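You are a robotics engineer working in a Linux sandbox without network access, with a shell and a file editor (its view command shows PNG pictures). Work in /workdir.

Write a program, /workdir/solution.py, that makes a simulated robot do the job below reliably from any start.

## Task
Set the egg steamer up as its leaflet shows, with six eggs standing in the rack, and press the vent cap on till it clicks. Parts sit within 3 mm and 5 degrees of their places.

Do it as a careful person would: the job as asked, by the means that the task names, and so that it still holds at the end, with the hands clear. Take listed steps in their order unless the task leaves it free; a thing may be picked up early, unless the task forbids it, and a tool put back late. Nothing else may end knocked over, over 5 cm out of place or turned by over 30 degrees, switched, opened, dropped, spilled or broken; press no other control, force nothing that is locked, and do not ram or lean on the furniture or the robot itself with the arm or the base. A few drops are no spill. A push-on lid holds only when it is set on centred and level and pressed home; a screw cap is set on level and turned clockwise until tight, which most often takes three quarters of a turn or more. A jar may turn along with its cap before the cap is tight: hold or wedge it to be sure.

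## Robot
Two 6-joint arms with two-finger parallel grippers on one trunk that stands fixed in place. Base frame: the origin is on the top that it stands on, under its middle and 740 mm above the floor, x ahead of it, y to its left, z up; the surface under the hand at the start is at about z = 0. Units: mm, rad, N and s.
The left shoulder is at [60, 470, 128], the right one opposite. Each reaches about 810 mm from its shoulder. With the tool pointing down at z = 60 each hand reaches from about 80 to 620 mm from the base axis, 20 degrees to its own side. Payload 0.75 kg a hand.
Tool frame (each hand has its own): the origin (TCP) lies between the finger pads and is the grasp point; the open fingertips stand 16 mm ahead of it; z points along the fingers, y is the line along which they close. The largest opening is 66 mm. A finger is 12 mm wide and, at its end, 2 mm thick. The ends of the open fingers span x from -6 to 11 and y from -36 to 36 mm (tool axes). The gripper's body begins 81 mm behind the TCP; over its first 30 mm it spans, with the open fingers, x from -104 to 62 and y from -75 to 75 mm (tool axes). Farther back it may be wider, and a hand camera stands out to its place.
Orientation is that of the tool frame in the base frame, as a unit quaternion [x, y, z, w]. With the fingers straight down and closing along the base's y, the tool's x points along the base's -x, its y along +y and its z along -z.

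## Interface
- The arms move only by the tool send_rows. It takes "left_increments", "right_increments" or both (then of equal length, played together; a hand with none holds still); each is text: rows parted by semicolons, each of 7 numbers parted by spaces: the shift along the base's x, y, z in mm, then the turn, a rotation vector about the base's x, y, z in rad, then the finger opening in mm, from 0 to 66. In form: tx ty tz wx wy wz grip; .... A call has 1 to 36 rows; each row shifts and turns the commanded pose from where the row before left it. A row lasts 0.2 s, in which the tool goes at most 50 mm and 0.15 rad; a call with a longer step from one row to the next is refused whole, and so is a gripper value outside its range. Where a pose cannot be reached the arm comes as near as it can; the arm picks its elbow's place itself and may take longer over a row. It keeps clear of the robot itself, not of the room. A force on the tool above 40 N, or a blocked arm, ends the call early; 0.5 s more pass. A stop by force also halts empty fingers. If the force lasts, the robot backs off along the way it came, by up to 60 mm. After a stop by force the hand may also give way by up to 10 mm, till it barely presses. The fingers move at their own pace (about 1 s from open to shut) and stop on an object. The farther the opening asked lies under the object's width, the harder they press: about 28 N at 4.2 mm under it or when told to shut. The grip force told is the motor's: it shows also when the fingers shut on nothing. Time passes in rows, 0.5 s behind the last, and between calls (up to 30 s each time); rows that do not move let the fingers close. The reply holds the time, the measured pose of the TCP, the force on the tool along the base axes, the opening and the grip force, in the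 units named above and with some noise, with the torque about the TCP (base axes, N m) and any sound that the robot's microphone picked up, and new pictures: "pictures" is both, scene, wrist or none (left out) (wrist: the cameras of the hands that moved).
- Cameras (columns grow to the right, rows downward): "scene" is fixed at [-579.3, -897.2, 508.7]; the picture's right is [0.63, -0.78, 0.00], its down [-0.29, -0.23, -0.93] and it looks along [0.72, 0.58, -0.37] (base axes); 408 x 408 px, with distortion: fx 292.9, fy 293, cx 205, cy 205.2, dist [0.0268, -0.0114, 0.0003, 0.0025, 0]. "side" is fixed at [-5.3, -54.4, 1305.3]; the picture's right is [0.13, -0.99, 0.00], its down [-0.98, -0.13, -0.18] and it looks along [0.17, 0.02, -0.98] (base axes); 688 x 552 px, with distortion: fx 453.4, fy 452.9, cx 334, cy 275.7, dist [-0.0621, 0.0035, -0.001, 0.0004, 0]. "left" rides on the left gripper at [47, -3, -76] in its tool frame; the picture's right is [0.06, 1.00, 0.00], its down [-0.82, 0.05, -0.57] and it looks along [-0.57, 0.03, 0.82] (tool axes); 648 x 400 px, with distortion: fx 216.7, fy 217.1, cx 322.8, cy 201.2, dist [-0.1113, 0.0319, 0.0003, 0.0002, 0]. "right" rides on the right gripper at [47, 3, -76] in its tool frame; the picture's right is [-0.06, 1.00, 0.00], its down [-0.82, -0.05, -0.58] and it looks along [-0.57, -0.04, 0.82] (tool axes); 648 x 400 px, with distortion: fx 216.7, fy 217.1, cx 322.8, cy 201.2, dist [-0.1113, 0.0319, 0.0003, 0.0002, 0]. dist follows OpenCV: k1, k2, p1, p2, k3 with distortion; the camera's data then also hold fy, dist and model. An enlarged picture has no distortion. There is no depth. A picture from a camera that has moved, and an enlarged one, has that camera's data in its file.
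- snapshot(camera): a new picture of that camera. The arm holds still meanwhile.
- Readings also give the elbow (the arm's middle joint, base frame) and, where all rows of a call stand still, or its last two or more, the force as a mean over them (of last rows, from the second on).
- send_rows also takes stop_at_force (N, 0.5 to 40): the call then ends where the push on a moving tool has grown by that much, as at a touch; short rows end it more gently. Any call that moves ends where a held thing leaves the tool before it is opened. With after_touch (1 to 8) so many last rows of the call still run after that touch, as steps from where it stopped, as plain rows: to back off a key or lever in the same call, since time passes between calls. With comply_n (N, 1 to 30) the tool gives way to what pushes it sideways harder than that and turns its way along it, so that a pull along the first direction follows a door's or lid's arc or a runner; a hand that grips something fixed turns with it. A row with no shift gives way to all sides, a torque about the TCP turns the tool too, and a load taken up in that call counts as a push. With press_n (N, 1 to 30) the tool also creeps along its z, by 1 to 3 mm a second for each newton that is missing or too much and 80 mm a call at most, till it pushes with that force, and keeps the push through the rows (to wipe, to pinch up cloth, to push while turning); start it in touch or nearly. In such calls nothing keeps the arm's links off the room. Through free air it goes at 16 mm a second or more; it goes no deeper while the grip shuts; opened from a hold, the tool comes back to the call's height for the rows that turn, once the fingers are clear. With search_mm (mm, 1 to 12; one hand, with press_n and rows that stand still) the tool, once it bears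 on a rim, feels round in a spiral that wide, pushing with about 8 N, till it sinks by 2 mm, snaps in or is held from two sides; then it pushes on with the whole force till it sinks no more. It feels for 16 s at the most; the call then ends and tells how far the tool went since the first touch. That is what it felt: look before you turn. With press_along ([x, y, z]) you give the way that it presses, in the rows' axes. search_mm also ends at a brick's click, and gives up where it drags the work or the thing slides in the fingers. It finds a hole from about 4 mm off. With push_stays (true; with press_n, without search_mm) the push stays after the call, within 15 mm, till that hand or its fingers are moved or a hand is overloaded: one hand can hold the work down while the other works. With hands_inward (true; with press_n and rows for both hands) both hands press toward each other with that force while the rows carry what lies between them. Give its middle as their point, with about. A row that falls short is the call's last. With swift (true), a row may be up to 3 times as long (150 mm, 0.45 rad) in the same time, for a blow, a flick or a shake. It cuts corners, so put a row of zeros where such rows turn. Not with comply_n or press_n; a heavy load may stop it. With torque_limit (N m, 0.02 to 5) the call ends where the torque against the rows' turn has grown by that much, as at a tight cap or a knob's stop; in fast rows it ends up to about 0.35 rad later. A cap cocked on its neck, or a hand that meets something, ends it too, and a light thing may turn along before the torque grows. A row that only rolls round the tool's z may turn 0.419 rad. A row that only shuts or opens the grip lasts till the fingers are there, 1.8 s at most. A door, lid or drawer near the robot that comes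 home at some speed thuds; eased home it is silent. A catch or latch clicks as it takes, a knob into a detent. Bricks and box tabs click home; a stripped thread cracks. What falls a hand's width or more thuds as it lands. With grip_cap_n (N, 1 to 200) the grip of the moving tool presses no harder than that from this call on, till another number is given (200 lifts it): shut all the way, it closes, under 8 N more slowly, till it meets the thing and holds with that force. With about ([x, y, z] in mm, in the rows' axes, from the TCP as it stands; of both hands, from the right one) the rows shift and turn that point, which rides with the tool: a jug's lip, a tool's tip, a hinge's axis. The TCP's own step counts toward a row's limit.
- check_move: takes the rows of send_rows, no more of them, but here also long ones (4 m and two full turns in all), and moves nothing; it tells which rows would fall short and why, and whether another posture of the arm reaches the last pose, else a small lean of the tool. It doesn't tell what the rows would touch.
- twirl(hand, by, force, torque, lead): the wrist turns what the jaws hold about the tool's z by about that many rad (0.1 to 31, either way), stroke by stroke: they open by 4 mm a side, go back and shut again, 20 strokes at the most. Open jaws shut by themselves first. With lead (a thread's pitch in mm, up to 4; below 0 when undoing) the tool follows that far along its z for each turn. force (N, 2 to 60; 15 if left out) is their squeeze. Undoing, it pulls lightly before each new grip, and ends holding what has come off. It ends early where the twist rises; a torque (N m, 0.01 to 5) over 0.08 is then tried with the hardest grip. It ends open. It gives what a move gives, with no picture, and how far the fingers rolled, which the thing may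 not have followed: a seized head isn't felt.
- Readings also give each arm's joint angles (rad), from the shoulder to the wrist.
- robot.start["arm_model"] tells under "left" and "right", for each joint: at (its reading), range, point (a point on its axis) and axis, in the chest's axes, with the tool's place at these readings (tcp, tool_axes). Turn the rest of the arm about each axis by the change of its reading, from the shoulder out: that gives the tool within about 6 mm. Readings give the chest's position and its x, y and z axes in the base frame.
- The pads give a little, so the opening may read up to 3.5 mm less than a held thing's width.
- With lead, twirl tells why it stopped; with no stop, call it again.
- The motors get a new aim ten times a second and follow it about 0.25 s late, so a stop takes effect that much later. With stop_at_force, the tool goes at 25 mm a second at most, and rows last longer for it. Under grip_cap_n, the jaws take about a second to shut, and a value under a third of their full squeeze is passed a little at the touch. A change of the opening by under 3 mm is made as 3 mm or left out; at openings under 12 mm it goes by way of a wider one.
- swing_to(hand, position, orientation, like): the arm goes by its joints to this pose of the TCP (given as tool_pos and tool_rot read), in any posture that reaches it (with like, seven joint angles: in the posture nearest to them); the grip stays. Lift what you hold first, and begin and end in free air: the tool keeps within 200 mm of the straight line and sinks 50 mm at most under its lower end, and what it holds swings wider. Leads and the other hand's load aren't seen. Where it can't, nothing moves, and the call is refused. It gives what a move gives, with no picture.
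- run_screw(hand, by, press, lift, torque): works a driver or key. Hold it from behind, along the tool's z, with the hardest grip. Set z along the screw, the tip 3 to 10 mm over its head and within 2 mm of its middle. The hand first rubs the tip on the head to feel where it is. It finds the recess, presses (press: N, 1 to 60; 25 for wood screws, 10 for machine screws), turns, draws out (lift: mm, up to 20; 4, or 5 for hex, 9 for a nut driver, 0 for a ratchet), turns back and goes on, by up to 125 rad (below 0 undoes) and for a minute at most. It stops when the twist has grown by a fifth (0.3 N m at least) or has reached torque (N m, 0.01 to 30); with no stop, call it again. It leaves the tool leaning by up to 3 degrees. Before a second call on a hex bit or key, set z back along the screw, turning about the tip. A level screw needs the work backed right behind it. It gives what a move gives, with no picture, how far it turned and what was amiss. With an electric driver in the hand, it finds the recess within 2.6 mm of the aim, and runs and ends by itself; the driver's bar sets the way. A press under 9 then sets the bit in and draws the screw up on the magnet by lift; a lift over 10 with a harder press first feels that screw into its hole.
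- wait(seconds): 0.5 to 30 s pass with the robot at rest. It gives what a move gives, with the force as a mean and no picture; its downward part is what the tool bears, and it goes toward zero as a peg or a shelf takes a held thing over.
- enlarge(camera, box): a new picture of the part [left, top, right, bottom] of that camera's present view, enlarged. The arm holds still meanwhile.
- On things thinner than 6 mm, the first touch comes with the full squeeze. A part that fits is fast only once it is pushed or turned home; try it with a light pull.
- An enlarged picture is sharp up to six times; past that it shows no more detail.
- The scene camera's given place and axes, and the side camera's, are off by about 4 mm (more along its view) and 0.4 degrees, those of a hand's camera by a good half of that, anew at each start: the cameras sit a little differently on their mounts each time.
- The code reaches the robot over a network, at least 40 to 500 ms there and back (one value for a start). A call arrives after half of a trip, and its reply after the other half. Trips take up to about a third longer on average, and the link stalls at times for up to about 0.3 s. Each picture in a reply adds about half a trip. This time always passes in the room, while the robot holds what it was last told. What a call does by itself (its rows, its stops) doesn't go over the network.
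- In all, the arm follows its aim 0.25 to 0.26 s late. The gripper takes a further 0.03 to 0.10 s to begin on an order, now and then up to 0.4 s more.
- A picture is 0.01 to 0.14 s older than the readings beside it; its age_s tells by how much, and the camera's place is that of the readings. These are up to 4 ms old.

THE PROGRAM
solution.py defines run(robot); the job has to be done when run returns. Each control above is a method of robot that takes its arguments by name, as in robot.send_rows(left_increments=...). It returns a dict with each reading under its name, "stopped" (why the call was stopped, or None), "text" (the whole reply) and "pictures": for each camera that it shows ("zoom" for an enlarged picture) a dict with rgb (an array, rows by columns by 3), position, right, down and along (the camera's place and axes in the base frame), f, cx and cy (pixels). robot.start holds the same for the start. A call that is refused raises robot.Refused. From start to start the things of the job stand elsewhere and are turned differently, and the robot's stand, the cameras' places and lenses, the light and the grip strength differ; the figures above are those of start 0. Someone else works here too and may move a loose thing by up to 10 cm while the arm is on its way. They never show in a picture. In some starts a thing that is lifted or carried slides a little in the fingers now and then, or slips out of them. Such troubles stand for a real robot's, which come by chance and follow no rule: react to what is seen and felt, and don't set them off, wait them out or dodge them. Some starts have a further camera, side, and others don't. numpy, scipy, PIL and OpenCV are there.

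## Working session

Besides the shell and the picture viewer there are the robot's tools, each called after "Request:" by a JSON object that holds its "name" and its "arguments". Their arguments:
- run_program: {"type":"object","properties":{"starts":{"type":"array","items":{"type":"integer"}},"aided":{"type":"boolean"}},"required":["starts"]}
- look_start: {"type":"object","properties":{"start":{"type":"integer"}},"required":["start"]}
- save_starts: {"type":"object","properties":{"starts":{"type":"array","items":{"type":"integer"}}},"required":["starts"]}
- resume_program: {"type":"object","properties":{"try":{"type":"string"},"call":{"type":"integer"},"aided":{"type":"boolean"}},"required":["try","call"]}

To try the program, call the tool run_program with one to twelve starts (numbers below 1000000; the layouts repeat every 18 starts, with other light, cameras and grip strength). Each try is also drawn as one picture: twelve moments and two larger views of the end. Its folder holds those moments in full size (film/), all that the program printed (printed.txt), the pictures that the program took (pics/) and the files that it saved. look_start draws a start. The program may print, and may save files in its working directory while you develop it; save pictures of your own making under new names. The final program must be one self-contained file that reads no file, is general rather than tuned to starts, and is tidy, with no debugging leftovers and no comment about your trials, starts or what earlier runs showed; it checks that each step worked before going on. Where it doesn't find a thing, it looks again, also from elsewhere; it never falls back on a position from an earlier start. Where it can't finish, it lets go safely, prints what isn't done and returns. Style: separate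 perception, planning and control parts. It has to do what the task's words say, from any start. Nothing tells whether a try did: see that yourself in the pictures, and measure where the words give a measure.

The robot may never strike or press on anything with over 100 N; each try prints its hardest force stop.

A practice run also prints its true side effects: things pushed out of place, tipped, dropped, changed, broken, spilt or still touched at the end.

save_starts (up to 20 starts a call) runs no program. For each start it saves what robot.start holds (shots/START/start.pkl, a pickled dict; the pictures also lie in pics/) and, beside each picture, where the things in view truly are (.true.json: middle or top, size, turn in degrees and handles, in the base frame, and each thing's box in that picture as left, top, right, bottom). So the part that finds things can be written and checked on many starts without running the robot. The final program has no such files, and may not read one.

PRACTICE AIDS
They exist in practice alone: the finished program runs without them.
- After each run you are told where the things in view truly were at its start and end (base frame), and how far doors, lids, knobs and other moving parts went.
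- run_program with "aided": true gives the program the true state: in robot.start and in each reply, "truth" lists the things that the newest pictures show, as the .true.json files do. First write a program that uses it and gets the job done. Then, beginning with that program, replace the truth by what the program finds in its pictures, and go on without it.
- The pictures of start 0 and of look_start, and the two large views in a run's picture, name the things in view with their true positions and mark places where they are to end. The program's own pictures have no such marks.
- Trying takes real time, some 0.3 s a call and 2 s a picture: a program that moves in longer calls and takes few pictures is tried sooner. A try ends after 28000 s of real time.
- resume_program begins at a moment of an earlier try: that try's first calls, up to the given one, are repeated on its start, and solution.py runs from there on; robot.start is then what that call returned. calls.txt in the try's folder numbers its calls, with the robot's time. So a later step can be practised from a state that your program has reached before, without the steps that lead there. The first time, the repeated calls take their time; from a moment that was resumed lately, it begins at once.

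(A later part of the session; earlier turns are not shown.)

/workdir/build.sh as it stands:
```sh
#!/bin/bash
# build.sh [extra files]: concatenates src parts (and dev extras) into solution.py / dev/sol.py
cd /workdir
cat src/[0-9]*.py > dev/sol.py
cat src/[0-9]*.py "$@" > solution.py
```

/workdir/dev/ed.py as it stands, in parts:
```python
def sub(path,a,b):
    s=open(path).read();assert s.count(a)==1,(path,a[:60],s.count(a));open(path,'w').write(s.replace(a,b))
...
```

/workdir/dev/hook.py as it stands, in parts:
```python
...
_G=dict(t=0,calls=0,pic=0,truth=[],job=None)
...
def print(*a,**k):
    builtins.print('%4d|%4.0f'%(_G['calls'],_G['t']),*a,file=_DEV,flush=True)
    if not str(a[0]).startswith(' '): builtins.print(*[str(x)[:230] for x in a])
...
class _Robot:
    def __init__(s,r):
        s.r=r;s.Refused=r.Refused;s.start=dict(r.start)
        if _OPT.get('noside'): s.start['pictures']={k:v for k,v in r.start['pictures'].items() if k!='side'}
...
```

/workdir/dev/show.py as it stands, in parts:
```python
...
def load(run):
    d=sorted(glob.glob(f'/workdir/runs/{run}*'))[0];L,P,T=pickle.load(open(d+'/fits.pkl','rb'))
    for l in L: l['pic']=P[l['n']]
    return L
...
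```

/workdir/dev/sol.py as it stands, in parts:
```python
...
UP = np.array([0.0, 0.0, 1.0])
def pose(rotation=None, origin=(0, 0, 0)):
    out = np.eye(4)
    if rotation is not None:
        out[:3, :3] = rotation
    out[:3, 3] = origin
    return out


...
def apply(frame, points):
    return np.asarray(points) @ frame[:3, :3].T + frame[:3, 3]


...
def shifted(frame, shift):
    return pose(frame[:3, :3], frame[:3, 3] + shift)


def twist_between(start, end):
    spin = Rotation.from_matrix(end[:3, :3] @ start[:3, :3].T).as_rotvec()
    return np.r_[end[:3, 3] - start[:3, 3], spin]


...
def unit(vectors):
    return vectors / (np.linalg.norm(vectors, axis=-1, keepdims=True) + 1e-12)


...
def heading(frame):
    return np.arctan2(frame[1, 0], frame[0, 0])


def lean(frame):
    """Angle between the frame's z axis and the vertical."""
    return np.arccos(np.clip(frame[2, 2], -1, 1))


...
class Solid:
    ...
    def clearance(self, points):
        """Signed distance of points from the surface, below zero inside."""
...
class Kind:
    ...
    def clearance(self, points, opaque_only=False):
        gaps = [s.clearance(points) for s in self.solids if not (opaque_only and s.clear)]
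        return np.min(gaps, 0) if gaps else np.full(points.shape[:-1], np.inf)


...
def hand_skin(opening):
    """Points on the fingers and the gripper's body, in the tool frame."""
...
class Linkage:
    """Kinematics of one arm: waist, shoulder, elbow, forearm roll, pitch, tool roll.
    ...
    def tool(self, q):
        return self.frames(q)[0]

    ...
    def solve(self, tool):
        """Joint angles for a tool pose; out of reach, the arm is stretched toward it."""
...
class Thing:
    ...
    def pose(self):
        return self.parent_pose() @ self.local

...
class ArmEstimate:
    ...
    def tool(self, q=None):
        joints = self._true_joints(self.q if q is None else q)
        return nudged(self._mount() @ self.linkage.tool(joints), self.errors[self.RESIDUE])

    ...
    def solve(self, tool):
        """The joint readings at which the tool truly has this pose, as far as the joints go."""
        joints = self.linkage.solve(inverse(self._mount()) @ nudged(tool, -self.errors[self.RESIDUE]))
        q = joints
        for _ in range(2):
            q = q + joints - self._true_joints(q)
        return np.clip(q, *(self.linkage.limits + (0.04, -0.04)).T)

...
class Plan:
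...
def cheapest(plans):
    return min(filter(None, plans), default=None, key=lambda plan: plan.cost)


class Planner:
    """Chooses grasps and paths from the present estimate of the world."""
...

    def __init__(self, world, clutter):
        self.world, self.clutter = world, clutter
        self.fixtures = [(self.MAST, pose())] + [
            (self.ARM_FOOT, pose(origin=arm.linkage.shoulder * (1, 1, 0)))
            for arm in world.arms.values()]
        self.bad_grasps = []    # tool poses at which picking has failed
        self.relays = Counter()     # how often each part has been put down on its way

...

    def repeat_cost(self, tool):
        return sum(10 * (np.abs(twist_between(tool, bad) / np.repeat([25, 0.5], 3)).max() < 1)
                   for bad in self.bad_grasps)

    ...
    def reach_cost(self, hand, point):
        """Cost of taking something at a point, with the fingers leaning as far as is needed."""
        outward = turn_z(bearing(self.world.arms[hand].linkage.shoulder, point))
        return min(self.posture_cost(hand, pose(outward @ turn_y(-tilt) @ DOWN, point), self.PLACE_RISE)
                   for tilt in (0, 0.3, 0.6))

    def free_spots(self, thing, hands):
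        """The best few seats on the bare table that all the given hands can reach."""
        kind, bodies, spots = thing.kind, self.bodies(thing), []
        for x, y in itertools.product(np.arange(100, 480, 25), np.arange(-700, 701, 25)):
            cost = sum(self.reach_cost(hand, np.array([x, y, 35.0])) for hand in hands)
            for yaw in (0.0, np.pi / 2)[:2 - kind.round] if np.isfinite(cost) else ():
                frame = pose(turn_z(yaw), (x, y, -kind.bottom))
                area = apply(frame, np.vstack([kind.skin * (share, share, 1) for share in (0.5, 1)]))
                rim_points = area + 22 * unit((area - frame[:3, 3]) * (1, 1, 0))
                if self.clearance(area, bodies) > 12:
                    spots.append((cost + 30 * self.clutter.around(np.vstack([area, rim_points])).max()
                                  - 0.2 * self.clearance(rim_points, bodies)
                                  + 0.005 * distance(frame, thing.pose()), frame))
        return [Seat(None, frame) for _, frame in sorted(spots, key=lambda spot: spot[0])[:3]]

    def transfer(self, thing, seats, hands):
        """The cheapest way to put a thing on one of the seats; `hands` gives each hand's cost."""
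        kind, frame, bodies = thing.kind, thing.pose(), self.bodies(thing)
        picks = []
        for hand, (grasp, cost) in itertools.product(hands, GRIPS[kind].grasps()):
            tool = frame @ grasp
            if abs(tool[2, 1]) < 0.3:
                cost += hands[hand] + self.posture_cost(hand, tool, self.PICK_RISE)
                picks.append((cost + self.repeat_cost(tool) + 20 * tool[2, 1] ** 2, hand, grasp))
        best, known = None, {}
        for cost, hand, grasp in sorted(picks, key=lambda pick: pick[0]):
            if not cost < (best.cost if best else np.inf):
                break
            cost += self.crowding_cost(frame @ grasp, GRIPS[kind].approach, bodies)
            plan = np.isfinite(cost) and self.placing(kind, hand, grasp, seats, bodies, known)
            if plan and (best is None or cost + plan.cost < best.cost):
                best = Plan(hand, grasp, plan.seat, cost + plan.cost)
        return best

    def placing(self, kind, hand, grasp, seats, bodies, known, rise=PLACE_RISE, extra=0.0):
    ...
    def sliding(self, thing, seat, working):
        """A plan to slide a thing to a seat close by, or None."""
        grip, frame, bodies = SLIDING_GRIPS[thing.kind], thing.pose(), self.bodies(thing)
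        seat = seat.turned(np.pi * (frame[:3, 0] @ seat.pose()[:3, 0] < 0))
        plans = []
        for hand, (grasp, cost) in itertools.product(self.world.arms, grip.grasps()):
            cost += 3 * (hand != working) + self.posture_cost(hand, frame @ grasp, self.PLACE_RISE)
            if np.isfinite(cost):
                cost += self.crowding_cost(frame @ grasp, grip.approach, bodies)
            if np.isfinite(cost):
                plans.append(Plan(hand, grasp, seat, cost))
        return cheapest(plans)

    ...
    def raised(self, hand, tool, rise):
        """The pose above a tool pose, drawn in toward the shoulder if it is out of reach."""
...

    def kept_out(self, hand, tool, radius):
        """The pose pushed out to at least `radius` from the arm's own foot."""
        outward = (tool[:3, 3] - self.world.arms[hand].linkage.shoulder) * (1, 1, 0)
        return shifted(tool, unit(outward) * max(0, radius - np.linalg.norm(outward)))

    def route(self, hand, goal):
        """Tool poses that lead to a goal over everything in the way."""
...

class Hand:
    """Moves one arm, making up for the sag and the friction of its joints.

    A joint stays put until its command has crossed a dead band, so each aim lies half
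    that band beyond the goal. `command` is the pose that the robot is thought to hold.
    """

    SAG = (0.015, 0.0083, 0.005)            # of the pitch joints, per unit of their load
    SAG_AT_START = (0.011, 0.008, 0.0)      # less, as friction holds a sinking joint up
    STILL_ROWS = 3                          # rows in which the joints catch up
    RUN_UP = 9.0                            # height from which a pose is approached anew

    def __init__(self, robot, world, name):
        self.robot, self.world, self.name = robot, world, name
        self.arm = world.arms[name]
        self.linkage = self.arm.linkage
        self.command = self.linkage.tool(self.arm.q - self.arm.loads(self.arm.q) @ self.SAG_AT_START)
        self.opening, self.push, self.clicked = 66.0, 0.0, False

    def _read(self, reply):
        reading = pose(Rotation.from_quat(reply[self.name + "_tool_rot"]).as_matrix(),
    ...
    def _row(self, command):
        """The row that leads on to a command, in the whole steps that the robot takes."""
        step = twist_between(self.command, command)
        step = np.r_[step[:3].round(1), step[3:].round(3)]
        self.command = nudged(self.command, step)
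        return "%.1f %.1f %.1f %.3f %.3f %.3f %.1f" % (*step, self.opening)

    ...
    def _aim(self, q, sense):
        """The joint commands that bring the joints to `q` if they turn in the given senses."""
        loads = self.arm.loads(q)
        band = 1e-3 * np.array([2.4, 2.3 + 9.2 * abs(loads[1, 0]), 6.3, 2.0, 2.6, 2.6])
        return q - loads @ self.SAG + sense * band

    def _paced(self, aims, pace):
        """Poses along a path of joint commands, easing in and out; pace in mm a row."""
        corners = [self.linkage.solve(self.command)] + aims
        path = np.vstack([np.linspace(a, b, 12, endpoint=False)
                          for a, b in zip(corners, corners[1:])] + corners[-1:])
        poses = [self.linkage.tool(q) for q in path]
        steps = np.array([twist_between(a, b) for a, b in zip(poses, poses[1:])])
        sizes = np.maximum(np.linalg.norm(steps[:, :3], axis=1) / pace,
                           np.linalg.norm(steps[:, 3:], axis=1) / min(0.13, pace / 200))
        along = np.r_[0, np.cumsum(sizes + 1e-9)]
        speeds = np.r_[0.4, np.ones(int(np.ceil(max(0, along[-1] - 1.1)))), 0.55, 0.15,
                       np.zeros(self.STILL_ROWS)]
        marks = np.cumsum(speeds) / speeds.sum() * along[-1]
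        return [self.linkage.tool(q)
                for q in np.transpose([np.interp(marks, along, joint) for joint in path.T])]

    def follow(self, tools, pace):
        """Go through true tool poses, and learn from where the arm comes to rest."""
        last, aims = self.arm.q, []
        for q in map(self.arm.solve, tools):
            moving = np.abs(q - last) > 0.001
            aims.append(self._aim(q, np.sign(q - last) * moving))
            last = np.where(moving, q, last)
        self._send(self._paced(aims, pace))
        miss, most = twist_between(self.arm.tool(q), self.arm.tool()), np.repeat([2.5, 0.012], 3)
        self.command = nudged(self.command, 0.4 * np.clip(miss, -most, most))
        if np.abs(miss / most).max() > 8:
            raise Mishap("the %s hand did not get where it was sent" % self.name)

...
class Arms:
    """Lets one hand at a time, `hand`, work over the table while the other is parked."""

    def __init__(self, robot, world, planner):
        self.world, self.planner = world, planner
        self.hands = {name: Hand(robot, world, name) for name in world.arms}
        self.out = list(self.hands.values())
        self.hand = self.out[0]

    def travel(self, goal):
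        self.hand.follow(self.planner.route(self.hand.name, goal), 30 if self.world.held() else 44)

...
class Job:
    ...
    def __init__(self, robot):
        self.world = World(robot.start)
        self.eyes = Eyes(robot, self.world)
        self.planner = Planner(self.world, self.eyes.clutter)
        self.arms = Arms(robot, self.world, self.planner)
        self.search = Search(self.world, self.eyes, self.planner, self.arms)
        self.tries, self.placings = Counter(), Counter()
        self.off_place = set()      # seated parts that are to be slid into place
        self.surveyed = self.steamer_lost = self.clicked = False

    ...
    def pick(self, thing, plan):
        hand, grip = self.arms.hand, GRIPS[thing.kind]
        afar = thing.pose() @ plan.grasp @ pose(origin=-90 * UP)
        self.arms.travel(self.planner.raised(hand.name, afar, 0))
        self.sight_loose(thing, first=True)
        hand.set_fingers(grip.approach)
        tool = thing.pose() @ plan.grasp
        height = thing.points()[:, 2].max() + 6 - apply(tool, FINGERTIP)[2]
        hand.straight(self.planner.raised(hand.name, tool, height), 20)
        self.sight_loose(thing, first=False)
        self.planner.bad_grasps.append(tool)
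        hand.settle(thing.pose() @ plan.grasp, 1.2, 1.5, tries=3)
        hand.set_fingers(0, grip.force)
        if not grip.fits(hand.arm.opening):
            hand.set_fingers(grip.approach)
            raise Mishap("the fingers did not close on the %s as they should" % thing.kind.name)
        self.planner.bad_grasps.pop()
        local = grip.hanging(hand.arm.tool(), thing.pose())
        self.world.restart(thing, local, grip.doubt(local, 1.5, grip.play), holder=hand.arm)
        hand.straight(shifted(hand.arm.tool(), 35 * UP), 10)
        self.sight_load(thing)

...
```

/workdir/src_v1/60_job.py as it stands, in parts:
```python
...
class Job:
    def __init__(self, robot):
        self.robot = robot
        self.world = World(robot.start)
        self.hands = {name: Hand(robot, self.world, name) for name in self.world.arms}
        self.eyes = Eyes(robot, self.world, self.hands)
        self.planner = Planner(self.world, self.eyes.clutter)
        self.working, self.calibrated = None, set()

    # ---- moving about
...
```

```bash
cd /workdir && cat > tmp/s4.py <<'E'
import pickle,re,sys,collections
sys.path.insert(0,'dev')
from sol import *
from scipy.optimize import differential_evolution
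np.set_printoptions(suppress=True,precision=1,linewidth=200)
start=pickle.load(open('shots/13/start.pkl','rb'))
L={h:Linkage(start,h) for h in ('left','right')}
D=[]
for r in pickle.load(open('tmp/self_rows2.pkl','rb')):
    h,q,bad=r[:3];T=L[h].tool(q);S=L[h].shoulder*(1,1,0)
    if np.hypot(*(T[:3,3]-S)[:2])<260 and not(bad and r[4]<10): D.append((shifted(T,-S),bad,h))
S=L['left'].shoulder*(1,1,0)
for T,q,pc,g,res in pickle.load(open('runs/030_start4/self2.pkl','rb')):
    m=re.search(r"row ([\d, ]+) \(row (\d+): ([^;]*); short by ([\d.]+)",res[0]);f=int(m[2]) if m else 99
    if f<9: continue
    inw=unit((S-T[:3,3])*(1,1,0))
    Ts={9:shifted(T,60*UP),10:shifted(T,40*UP),11:shifted(T,20*UP),12:T,13:shifted(T,5*inw),14:shifted(T,10*inw),15:shifted(T,15*inw)}
    for k,X in Ts.items():
        if k<=f: D.append((shifted(X,-S),int(k==f),'left'))
print(len(D),sum(d[1] for d in D))
P=np.array([apply(T,hand_skin(60)) for T,b,h in D]);y=np.array([d[1] for d in D])
def gap(p,P):
    x0,x1,hy,H,R,rc=p
    dx=np.abs(P[...,0]-(x0+x1)/2)-(x1-x0)/2+rc;dy=np.abs(P[...,1])-hy+rc
    o=np.hypot(np.maximum(dx,0),np.maximum(dy,0))+np.minimum(np.maximum(dx,dy),0)-rc;dz=P[...,2]-H
    box=np.hypot(np.maximum(o,0),np.maximum(dz,0))+np.minimum(np.maximum(o,dz),0)
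    return np.minimum(box,np.hypot(P[...,0],P[...,1])-R).min(1)
def loss(p):
    g=gap(p,P);return np.log1p(np.exp(np.clip(np.where(y,g,-g)/1.5,-30,8))).sum()
r=differential_evolution(loss,[(-220,-80),(80,160),(80,140),(10,120),(30,100),(0,80)],maxiter=40,popsize=10,seed=1)
print(r.x,r.fun);g=gap(r.x,P)
print('bad gaps',np.sort(g[y==1])[-25:]);print('good gaps',np.sort(g[y==0])[:25])
E
time python tmp/s4.py
```

```text
1172 233
[-166.5   83.1  109.3   79.9   30.    80. ] 340.34351948891384
bad gaps [-1.4 -1.2 -1.2 -1.2 -0.8 -0.8 -0.7 -0.4 -0.4 -0.3  0.   0.1  0.2  1.   2.1  2.7  4.5  5.2  5.4  5.6  5.6 13.3 15.6 17.2 18.7]
good gaps [-26.  -24.3 -22.8 -21.6 -18.6 -18.3 -17.8 -17.  -15.6 -13.9 -13.8 -13.5 -11.8 -11.8 -11.4 -10.8 -10.6 -10.6 -10.5 -10.5 -10.4  -8.8  -7.9  -7.9  -7.4]
real	0m40.270s
user	0m31.777s
sys	0m8.326s
```

```bash
cd /workdir && cat dev/ed.py && cat > tmp/e1.py <<'E'
import sys; sys.path.insert(0,'dev')
from ed import *
sub(P,'''    def __init__(self, world, clutter):
        self.world, self.clutter = world, clutter
''','''    def __init__(self, world, clutter, permits):
        """`permits(hand, tools)` tells whether the robot would let a hand follow a path."""
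        self.world, self.clutter, self.permits = world, clutter, permits
''')
sub(P,'''    def repeat_cost(self, tool):''','''    def guard_cost(self, hand, tool):
        """Cost of a grasp at or beyond the bounds that the robot keeps round its own body."""
        if self.clearance(apply(tool, hand_skin(66)), self.fixtures) >= 20:
            return 0
        path = self.route(hand, self.hover(hand, tool)) + [self.raised(hand, tool, self.PICK_RISE), tool]
        inward = unit((self.world.arms[hand].linkage.shoulder - tool[:3, 3]) * (1, 1, 0))
        if not self.permits(hand, path):
            return np.inf
        return 0 if self.permits(hand, path + [shifted(tool, 5 * inward)]) else 8

    def repeat_cost(self, tool):''')
sub(P,'''            if plan and (best is None or cost + plan.cost < best.cost):
                best = Plan(hand, grasp, plan.seat, cost + plan.cost)
        return best
''','''            if plan and cost + plan.cost < (best.cost if best else np.inf):
                cost += plan.cost + self.guard_cost(hand, frame @ grasp)
                best = cheapest([best, Plan(hand, grasp, plan.seat, cost)])
        return best
''')
sub(P,'''    return min(filter(None, plans), default=None, key=lambda plan: plan.cost)''','''    return min((plan for plan in plans if plan and np.isfinite(plan.cost)),
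               default=None, key=lambda plan: plan.cost)''')
sub(P,'''    def kept_out(self, hand, tool, radius):''','''    def hover(self, hand, tool):
        """The pose from which a part is looked at before it is taken."""
        return self.raised(hand, tool @ pose(origin=-90 * UP), 0)

    def kept_out(self, hand, tool, radius):''')
sub(P,'''            if np.isfinite(cost):
                plans.append(Plan(hand, grasp, seat, cost))
''','''            plans.append(Plan(hand, grasp, seat, cost))
''')
sub(P,'''            cost = sum(self.reach_cost(hand, np.array([x, y, 35.0])) for hand in hands)
''','''            point = np.array([x, y, 35.0])
            cost = sum(self.reach_cost(hand, point) for hand in hands)
            cost += sum(20 * (np.linalg.norm(point - foot[:3, 3]) < 200) for _, foot in self.fixtures)
''')
sub(J,'''        afar = thing.pose() @ plan.grasp @ pose(origin=-90 * UP)
        self.arms.travel(self.planner.raised(hand.name, afar, 0))
''','''        self.arms.travel(self.planner.hover(hand.name, thing.pose() @ plan.grasp))
''')
sub(J,'''    def __init__(self, robot, world, planner):
        self.world, self.planner = world, planner
        self.hands = {name: Hand(robot, world, name) for name in world.arms}
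''','''    def __init__(self, hands, world, planner):
        self.hands, self.world, self.planner = hands, world, planner
''')
sub(J,'''        self.planner = Planner(self.world, self.eyes.clutter)
        self.arms = Arms(robot, self.world, self.planner)
''','''        hands = {name: Hand(robot, self.world, name) for name in self.world.arms}
        self.planner = Planner(self.world, self.eyes.clutter,
                               lambda name, tools: hands[name].may_follow(tools))
        self.arms = Arms(hands, self.world, self.planner)
''')
sub(C,'''    def follow(self, tools, pace):''','''    def may_follow(self, tools):
        """Whether the robot would go through true tool poses without shying from its own body."""
        corners = [self.linkage.solve(self.command)] + [self._aim(self.arm.solve(tool), 0) for tool in tools]
        poses = [self.linkage.tool(q) for q in joint_path(corners, 36 // len(tools))]
        rows = ";".join(self.ROW % (*twist_between(a, b), 60) for a, b in zip(poses, poses[1:]))
        try:
            return "body" not in self.robot.check_move(**{self.name + "_increments": rows})["text"]
        except self.robot.Refused:
            return True

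    def follow(self, tools, pace):''')
sub(C,'''        corners = [self.linkage.solve(self.command)] + aims
        path = np.vstack([np.linspace(a, b, 12, endpoint=False)
                          for a, b in zip(corners, corners[1:])] + corners[-1:])
''','''        path = joint_path([self.linkage.solve(self.command)] + aims, 12)
''')
sub(C,'''        return "%.1f %.1f %.1f %.3f %.3f %.3f %.1f" % (*step, self.opening)''','''        return self.ROW % (*step, self.opening)''')
sub(C,'''    RUN_UP = 9.0                            # height from which a pose is approached anew
''','''    RUN_UP = 9.0                            # height from which a pose is approached anew
    ROW = "%.1f %.1f %.1f %.3f %.3f %.3f %.1f"
''')
sub(C,'''class Hand:
''','''def joint_path(corners, steps):
    """Postures from each of some postures to the next, in so many steps."""
    return np.vstack([np.linspace(a, b, steps, endpoint=False)
                      for a, b in zip(corners, corners[1:])] + corners[-1:])


class Hand:
''')
E
python tmp/e1.py && cat >> dev/hook.py <<'E'
_gc=Planner.guard_cost
def _guard(P,h,T):
    c=_G['calls'];r=_gc(P,h,T)
    if _G['calls']>c: print('    guard',r,T[:3,3],'tilt %.2f head %.0f'%(np.pi-lean(T),np.degrees(heading(T))),_G['reply']['text'][:90])
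    return r
Planner.guard_cost=_guard
E
./build.sh dev/hook.py && python -c "import solution" ; rm -f dev.txt
```

```text
def sub(path,a,b):
    s=open(path).read();assert s.count(a)==1,(path,a[:60],s.count(a));open(path,'w').write(s.replace(a,b))
def between(path,a,b,new):
    s=open(path).read();i=s.index(a);j=s.index(b,i) if b else len(s);open(path,'w').write(s[:i]+new+s[j:])
G,M,F,D,W,E,P,C,J=['/workdir/src/'+x+'.py' for x in '00_geometry 10_models 20_fitting 22_finding 25_world 30_eyes 40_planning 50_control 60_job'.split()]
```

Request:
{"name": "run_program", "arguments": {"starts": [4,6,8,9], "aided": true}}

```text
start 4: the program ran to its end; ended at 799 s after 377 calls; force stops 0; side effects: none; picture: runs/031_start4/film.png
truly, at the start (base frame, mm): steamer base middle [243.0, 3.0, 26.0], turned -163.0 degrees; water dish middle [85.0, 216.0, 10.0], turned 172.0 degrees; egg rack middle [427.0, 234.0, 17.0], turned -98.0 degrees; clear collar middle [197.0, -274.0, 30.0], turned -137.0 degrees; upper tier middle [443.0, -261.0, 18.0], turned -89.0 degrees; omelette cup middle [281.0, -518.0, 13.0], turned -56.0 degrees; omelette cup middle [572.0, -479.0, 13.0], turned 95.0 degrees; steamer lid middle [455.0, 0.0, 32.0], turned -90.0 degrees; white egg middle [290.0, 285.0, 28.0], turned -38.0 degrees; white egg middle [332.0, 443.0, 36.0], turned -1.0 degrees; white egg middle [493.0, 402.0, 28.0], turned -167.0 degrees; white egg middle [273.0, 386.0, 36.0], turned -1.0 degrees; white egg middle [82.0, 345.0, 28.0], turned -14.0 degrees; white egg middle [391.0, 385.0, 36.0], turned -1.0 degrees; vent cap middle [407.0, -423.0, 8.0], turned -126.0 degrees; wooden egg stand middle [332.0, 414.0, 11.0], turned -1.0 degrees
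truly, at the end (base frame, mm): steamer base middle [243.0, 3.0, 26.0], turned -163.0 degrees; water dish middle [243.0, 1.0, 31.0], turned -163.0 degrees; egg rack middle [242.0, 1.0, 60.0], turned 17.0 degrees; clear collar middle [243.0, 0.0, 73.0], turned -163.0 degrees; upper tier middle [243.0, -1.0, 114.0], turned 17.0 degrees; omelette cup middle [290.0, 13.0, 113.0], turned 35.0 degrees; omelette cup middle [195.0, -15.0, 113.0], turned -112.0 degrees; steamer lid middle [242.0, -1.0, 139.0], turned 17.0 degrees; white egg middle [234.0, 28.0, 62.0], turned -68.0 degrees; white egg middle [178.0, 11.0, 61.0], turned -163.0 degrees; white egg middle [307.0, -10.0, 63.0], turned 120.0 degrees; white egg middle [251.0, -27.0, 63.0], turned -28.0 degrees; white egg middle [194.0, -44.0, 62.0], turned -73.0 degrees; white egg middle [290.0, 46.0, 62.0], turned -73.0 degrees; vent cap middle [242.0, -1.0, 169.0], turned -77.0 degrees; whipper bowl middle [280.0, 695.0, 38.0], turned -90.0 degrees
The steamer is set up and its vent cap has clicked.
cpu 112 t 799 calls 377

start 6: the program ran to its end; ended at 778 s after 350 calls; force stops 0; side effects: none; picture: runs/031_start6/film.png
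truly, at the start (base frame, mm): steamer base middle [235.0, 15.0, 26.0], turned -98.0 degrees; water dish middle [211.0, 248.0, 10.0], turned -91.0 degrees; egg rack middle [457.0, 241.0, 17.0], turned -93.0 degrees; clear collar middle [148.0, -236.0, 30.0], turned -12.0 degrees; upper tier middle [417.0, -233.0, 18.0], turned 84.0 degrees; omelette cup middle [504.0, -480.0, 13.0], turned 101.0 degrees; omelette cup middle [211.0, -384.0, 13.0], turned -158.0 degrees; steamer lid middle [435.0, 13.0, 32.0], turned -101.0 degrees; white egg middle [287.0, 456.0, 36.0], turned 3.0 degrees; white egg middle [197.0, 398.0, 28.0], turned -38.0 degrees; white egg middle [405.0, 462.0, 36.0], turned 3.0 degrees; white egg middle [290.0, 398.0, 36.0], turned 3.0 degrees; white egg middle [349.0, 401.0, 36.0], turned 3.0 degrees; white egg middle [589.0, 345.0, 28.0], turned 69.0 degrees; vent cap middle [220.0, -504.0, 8.0], turned 177.0 degrees; steamer leaflet middle [639.0, 0.0, 133.0], turned -90.0 degrees
truly, at the end (base frame, mm): steamer base middle [235.0, 15.0, 26.0], turned -98.0 degrees; water dish middle [238.0, 16.0, 31.0], turned -97.0 degrees; egg rack middle [237.0, 15.0, 60.0], turned -98.0 degrees; clear collar middle [237.0, 14.0, 73.0], turned 82.0 degrees; upper tier middle [237.0, 14.0, 114.0], turned 82.0 degrees; omelette cup middle [244.0, 64.0, 113.0], turned 109.0 degrees; omelette cup middle [231.0, -36.0, 113.0], turned -117.0 degrees; steamer lid middle [237.0, 14.0, 139.0], turned -97.0 degrees; white egg middle [200.0, -40.0, 63.0], turned -51.0 degrees; white egg middle [208.0, 19.0, 62.0], turned -11.0 degrees; white egg middle [274.0, 70.0, 61.0], turned -8.0 degrees; white egg middle [266.0, 11.0, 61.0], turned 22.0 degrees; white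 egg middle [258.0, -47.0, 63.0], turned -140.0 degrees; white egg middle [216.0, 77.0, 62.0], turned 171.0 degrees; vent cap middle [237.0, 14.0, 169.0], turned 51.0 degrees; whipper bowl middle [280.0, 695.0, 38.0], turned -90.0 degrees
Trying again, as the left hand was out of reach.
The steamer is set up and its vent cap has clicked.
cpu 113 t 778 calls 350

start 8: the program ran to its end; ended at 833 s after 366 calls; force stops 0; side effects: none; picture: runs/031_start8/film.png
truly, at the start (base frame, mm): steamer base middle [258.0, -31.0, 26.0], turned -4.0 degrees; water dish middle [209.0, 147.0, 10.0], turned -2.0 degrees; egg rack middle [414.0, 197.0, 17.0], turned -94.0 degrees; clear collar middle [165.0, -245.0, 30.0], turned 12.0 degrees; upper tier middle [421.0, -351.0, 18.0], turned -88.0 degrees; omelette cup middle [259.0, -405.0, 13.0], turned -102.0 degrees; omelette cup middle [358.0, -537.0, 13.0], turned -66.0 degrees; steamer lid middle [455.0, -50.0, 32.0], turned -90.0 degrees; white egg middle [94.0, 338.0, 28.0], turned -43.0 degrees; white egg middle [351.0, 425.0, 36.0], turned -2.0 degrees; white egg middle [410.0, 423.0, 36.0], turned -2.0 degrees; white egg middle [200.0, 299.0, 28.0], turned -56.0 degrees; white egg middle [522.0, 340.0, 28.0], turned -112.0 degrees; white egg middle [408.0, 365.0, 36.0], turned -2.0 degrees; vent cap middle [581.0, -481.0, 8.0], turned -31.0 degrees; wooden egg stand middle [350.0, 396.0, 11.0], turned -2.0 degrees
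truly, at the end (base frame, mm): steamer base middle [258.0, -31.0, 26.0], turned -4.0 degrees; water dish middle [258.0, -28.0, 31.0], turned -4.0 degrees; egg rack middle [257.0, -29.0, 60.0], turned -4.0 degrees; clear collar middle [258.0, -29.0, 73.0], turned -4.0 degrees; upper tier middle [257.0, -30.0, 114.0], turned -5.0 degrees; omelette cup middle [307.0, -33.0, 113.0], turned -76.0 degrees; omelette cup middle [207.0, -25.0, 113.0], turned 94.0 degrees; steamer lid middle [257.0, -29.0, 139.0], turned 176.0 degrees; white egg middle [196.0, -54.0, 63.0], turned 73.0 degrees; white egg middle [200.0, 4.0, 61.0], turned -4.0 degrees; white egg middle [314.0, -62.0, 61.0], turned -64.0 degrees; white egg middle [259.0, 0.0, 62.0], turned -94.0 degrees; white egg middle [318.0, -4.0, 62.0], turned 3.0 degrees; white egg middle [255.0, -58.0, 61.0], turned -64.0 degrees; vent cap middle [257.0, -29.0, 169.0], turned 85.0 degrees; whipper base middle [299.0, 850.0, 72.0], turned -90.0 degrees
The steamer is set up and its vent cap has clicked.
cpu 123 t 833 calls 366

start 9: the program ran to its end; ended at 835 s after 389 calls; force stops 0; side effects: none; picture: runs/031_start9/film.png
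truly, at the start (base frame, mm): steamer base middle [193.0, 57.0, 26.0], turned 176.0 degrees; water dish middle [228.0, 263.0, 10.0], turned -93.0 degrees; egg rack middle [384.0, 267.0, 17.0], turned -91.0 degrees; clear collar middle [128.0, -211.0, 30.0], turned 16.0 degrees; upper tier middle [385.0, -211.0, 18.0], turned -92.0 degrees; omelette cup middle [187.0, -373.0, 13.0], turned 17.0 degrees; omelette cup middle [255.0, -486.0, 13.0], turned -93.0 degrees; steamer lid middle [410.0, 27.0, 32.0], turned -91.0 degrees; white egg middle [14.0, 330.0, 28.0], turned -162.0 degrees; white egg middle [255.0, 518.0, 36.0], turned 7.0 degrees; white egg middle [313.0, 526.0, 36.0], turned 7.0 degrees; white egg middle [16.0, 180.0, 28.0], turned -110.0 degrees; white egg middle [573.0, 422.0, 28.0], turned 42.0 degrees; white egg middle [94.0, 281.0, 28.0], turned 92.0 degrees; vent cap middle [354.0, -414.0, 8.0], turned 31.0 degrees; wooden egg stand middle [259.0, 490.0, 11.0], turned 7.0 degrees
truly, at the end (base frame, mm): steamer base middle [193.0, 57.0, 26.0], turned 176.0 degrees; water dish middle [192.0, 54.0, 31.0], turned -4.0 degrees; egg rack middle [192.0, 54.0, 60.0], turned -4.0 degrees; clear collar middle [192.0, 54.0, 73.0], turned -4.0 degrees; upper tier middle [192.0, 54.0, 114.0], turned -4.0 degrees; omelette cup middle [242.0, 50.0, 113.0], turned -165.0 degrees; omelette cup middle [142.0, 57.0, 113.0], turned -140.0 degrees; steamer lid middle [192.0, 54.0, 139.0], turned 176.0 degrees; white egg middle [253.0, 79.0, 61.0], turned -124.0 degrees; white egg middle [249.0, 21.0, 62.0], turned 173.0 degrees; white egg middle [135.0, 87.0, 62.0], turned 53.0 degrees; white egg middle [194.0, 83.0, 62.0], turned -86.0 degrees; white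 egg middle [131.0, 29.0, 62.0], turned -94.0 degrees; white egg middle [190.0, 25.0, 61.0], turned 86.0 degrees; vent cap middle [192.0, 54.0, 169.0], turned 155.0 degrees; whipper bowl middle [230.0, 745.0, 38.0], turned -90.0 degrees
Trying again, as the clear collar is not in its place.
Trying again, as the vent cap is not where it was seen.
The steamer is set up and its vent cap has clicked.
cpu 115 t 835 calls 389
```

```bash
cd /workdir && for s in 4 6 8 9; do echo == $s; grep -E "RELAY|guard|Trying|OFF|SLIDE|ADJUST|REPLY" runs/031_start$s/dev.txt | cut -c1-190; done; python dev/final.py 031
```

```text
== 4
 107| 247  ADJUST egg rack [-0.3  2.3 43.3]
 121| 274     guard 0 [ 84.7 339.9  33.5] tilt 0.20 head 105 every row is in reach
 122| 274     guard inf [ 86.7 341.   33.5] tilt 0.20 head 135 left hand would fall short: row 33, 34, 35, 36 (row 33: the arm would meet the robot's bod
 123| 274     guard inf [ 81.3 340.3  33.5] tilt 0.20 head 60 left hand would fall short: row 31, 32, 33, 34, 35, 36 (row 31: the arm would meet the rob
 170| 369     guard 0 [ 83.7 340.   33.7] tilt 0.20 head 105 every row is in reach
 171| 369     guard inf [ 85.7 341.2  33.7] tilt 0.20 head 135 left hand would fall short: row 33, 34, 35, 36 (row 33: the arm would meet the robot's bod
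 172| 369     guard inf [ 80.3 340.4  33.7] tilt 0.20 head 60 left hand would fall short: row 31, 32, 33, 34, 35, 36 (row 31: the arm would meet the rob
 194| 410     guard 0 [ 83.7 340.1  33.7] tilt 0.20 head 105 every row is in reach
 195| 410     guard inf [ 85.8 341.2  33.7] tilt 0.20 head 135 left hand would fall short: row 33, 34, 35, 36 (row 33: the arm would meet the robot's bod
 196| 410     guard inf [ 80.3 340.5  33.7] tilt 0.20 head 60 left hand would fall short: row 31, 32, 33, 34, 35, 36 (row 31: the arm would meet the rob
 218| 456     guard 0 [ 83.2 340.   33.8] tilt 0.20 head 105 every row is in reach
 219| 456     guard inf [ 85.2 341.1  33.8] tilt 0.20 head 135 left hand would fall short: row 33, 34, 35, 36 (row 33: the arm would meet the robot's bod
 220| 456     guard inf [ 79.7 340.4  33.8] tilt 0.20 head 60 left hand would fall short: row 31, 32, 33, 34, 35, 36 (row 31: the arm would meet the rob
 371| 781    REPLY None {'heard': 'snap'} [-0.7, -0.5, -0.7] [2.4, 6.4, 13.5]
== 6
  85| 190     guard 0 [199.6 399.   34.9] tilt 0.00 head 150 every row is in reach
  87| 190     guard 0 [199.1 398.4  34.9] tilt 0.00 head 135 every row is in reach
  89| 190     guard 0 [200.  400.5  34.9] tilt 0.00 head 180 every row is in reach
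  95| 202    REPLY None {'left hand out of reach, approached as far as the arm can': "row 4 (row 4: the arm would meet the robot's body; short by 4.0 mm and 0.0 rad)"} [0.6, -1.5, 4.3] [0.0,
  95| 202 Trying again, as the left hand was out of reach.
  98| 205     guard 0 [198.6 399.6  33. ] tilt 0.00 head 150 every row is in reach
 100| 205     guard 0 [198.1 399.   33. ] tilt 0.00 head 135 every row is in reach
 344| 757    REPLY None {'heard': 'snap'} [-0.1, 2.0, -1.6] [1.5, 9.8, 14.0]
== 8
 109| 271     guard inf [ 91.4 334.   35. ] tilt 0.00 head 135 left hand would fall short: row 35, 36 (row 35: the arm would meet the robot's body; short
 111| 271     guard 0 [ 90.4 331.8  34.2] tilt 0.20 head 105 every row is in reach
 153| 360     guard 0 [ 89.7 332.1  34.5] tilt 0.20 head 105 every row is in reach
 175| 408     guard inf [ 90.1 334.3  35.4] tilt 0.00 head 135 left hand would fall short: row 35, 36 (row 35: the arm would meet the robot's body; short
 177| 408     guard 0 [ 89.2 332.1  34.6] tilt 0.20 head 105 every row is in reach
 198| 453     guard inf [ 89.6 334.2  35.5] tilt 0.00 head 135 left hand would fall short: row 35, 36 (row 35: the arm would meet the robot's body; short
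 200| 453     guard 0 [ 88.7 332.   34.8] tilt 0.20 head 105 every row is in reach
 360| 814    REPLY None {'heard': 'snap'} [-0.9, -0.1, 0.4] [3.0, 7.6, 15.9]
== 9
 107| 223     guard 0 [ 14.7 327.   34.7] tilt 0.00 head 75 every row is in reach
 109| 223     guard 0 [ 15.5 326.9  34.7] tilt 0.00 head 90 every row is in reach
 110| 223     guard inf [ 13.4 327.7  34.7] tilt 0.00 head 45 left hand would fall short: row 36 (row 36: the arm would meet the robot's body; short by 
 111| 223     guard inf [ 16.3 327.   34.7] tilt 0.00 head 105 left hand would fall short: row 36 (row 36: the arm would meet the robot's body; short by 
 221| 457  SLIDE clear collar [-0.2  0.1  1.8] [0.3 3.5] lean 1.2 yaw 0.0
 221| 457 Trying again, as the clear collar is not in its place.
 222| 462  ADJUST egg rack [-0.  -1.3 43.3]
 235| 494  ADJUST clear collar [-0.2 -0.5 44.4]
 344| 747 Trying again, as the vent cap is not where it was seen.
 383| 818    REPLY None {'heard': 'snap'} [0.0, 0.3, 0.3] [1.7, 4.4, 14.5]
031_start4 eggs 62/t1 61/t0 63/t1 63/t0 62/t0 62/t1 | dish 1,0,31 t0 | rack 2,0,60 t0 | collar 1,1,73 t0 | tier 1,2,114 t0 | lid 2,2,139 t0 | cap 2,2,169 t0 | cups 113 t0 113 t0
031_start6 eggs 63/t1 62/t0 61/t0 61/t0 63/t0 62/t1 | dish -1,1,31 t0 | rack 0,0,60 t0 | collar 1,0,73 t0 | tier 1,0,114 t0 | lid 1,0,139 t0 | cap 1,0,169 t0 | cups 113 t0 113 t0
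031_start8 eggs 63/t1 61/t0 61/t0 62/t1 62/t1 61/t0 | dish 0,1,31 t0 | rack -1,0,60 t0 | collar 0,0,73 t0 | tier -1,-1,114 t0 | lid -1,0,139 t0 | cap -1,0,169 t0 | cups 113 t0 113 t0
031_start9 eggs 61/t0 62/t1 62/t1 62/t1 62/t1 61/t0 | dish 1,1,31 t0 | rack 1,1,60 t0 | collar 1,1,73 t0 | tier 1,1,114 t0 | lid 1,1,139 t0 | cap 1,1,169 t0 | cups 113 t0 113 t0
```

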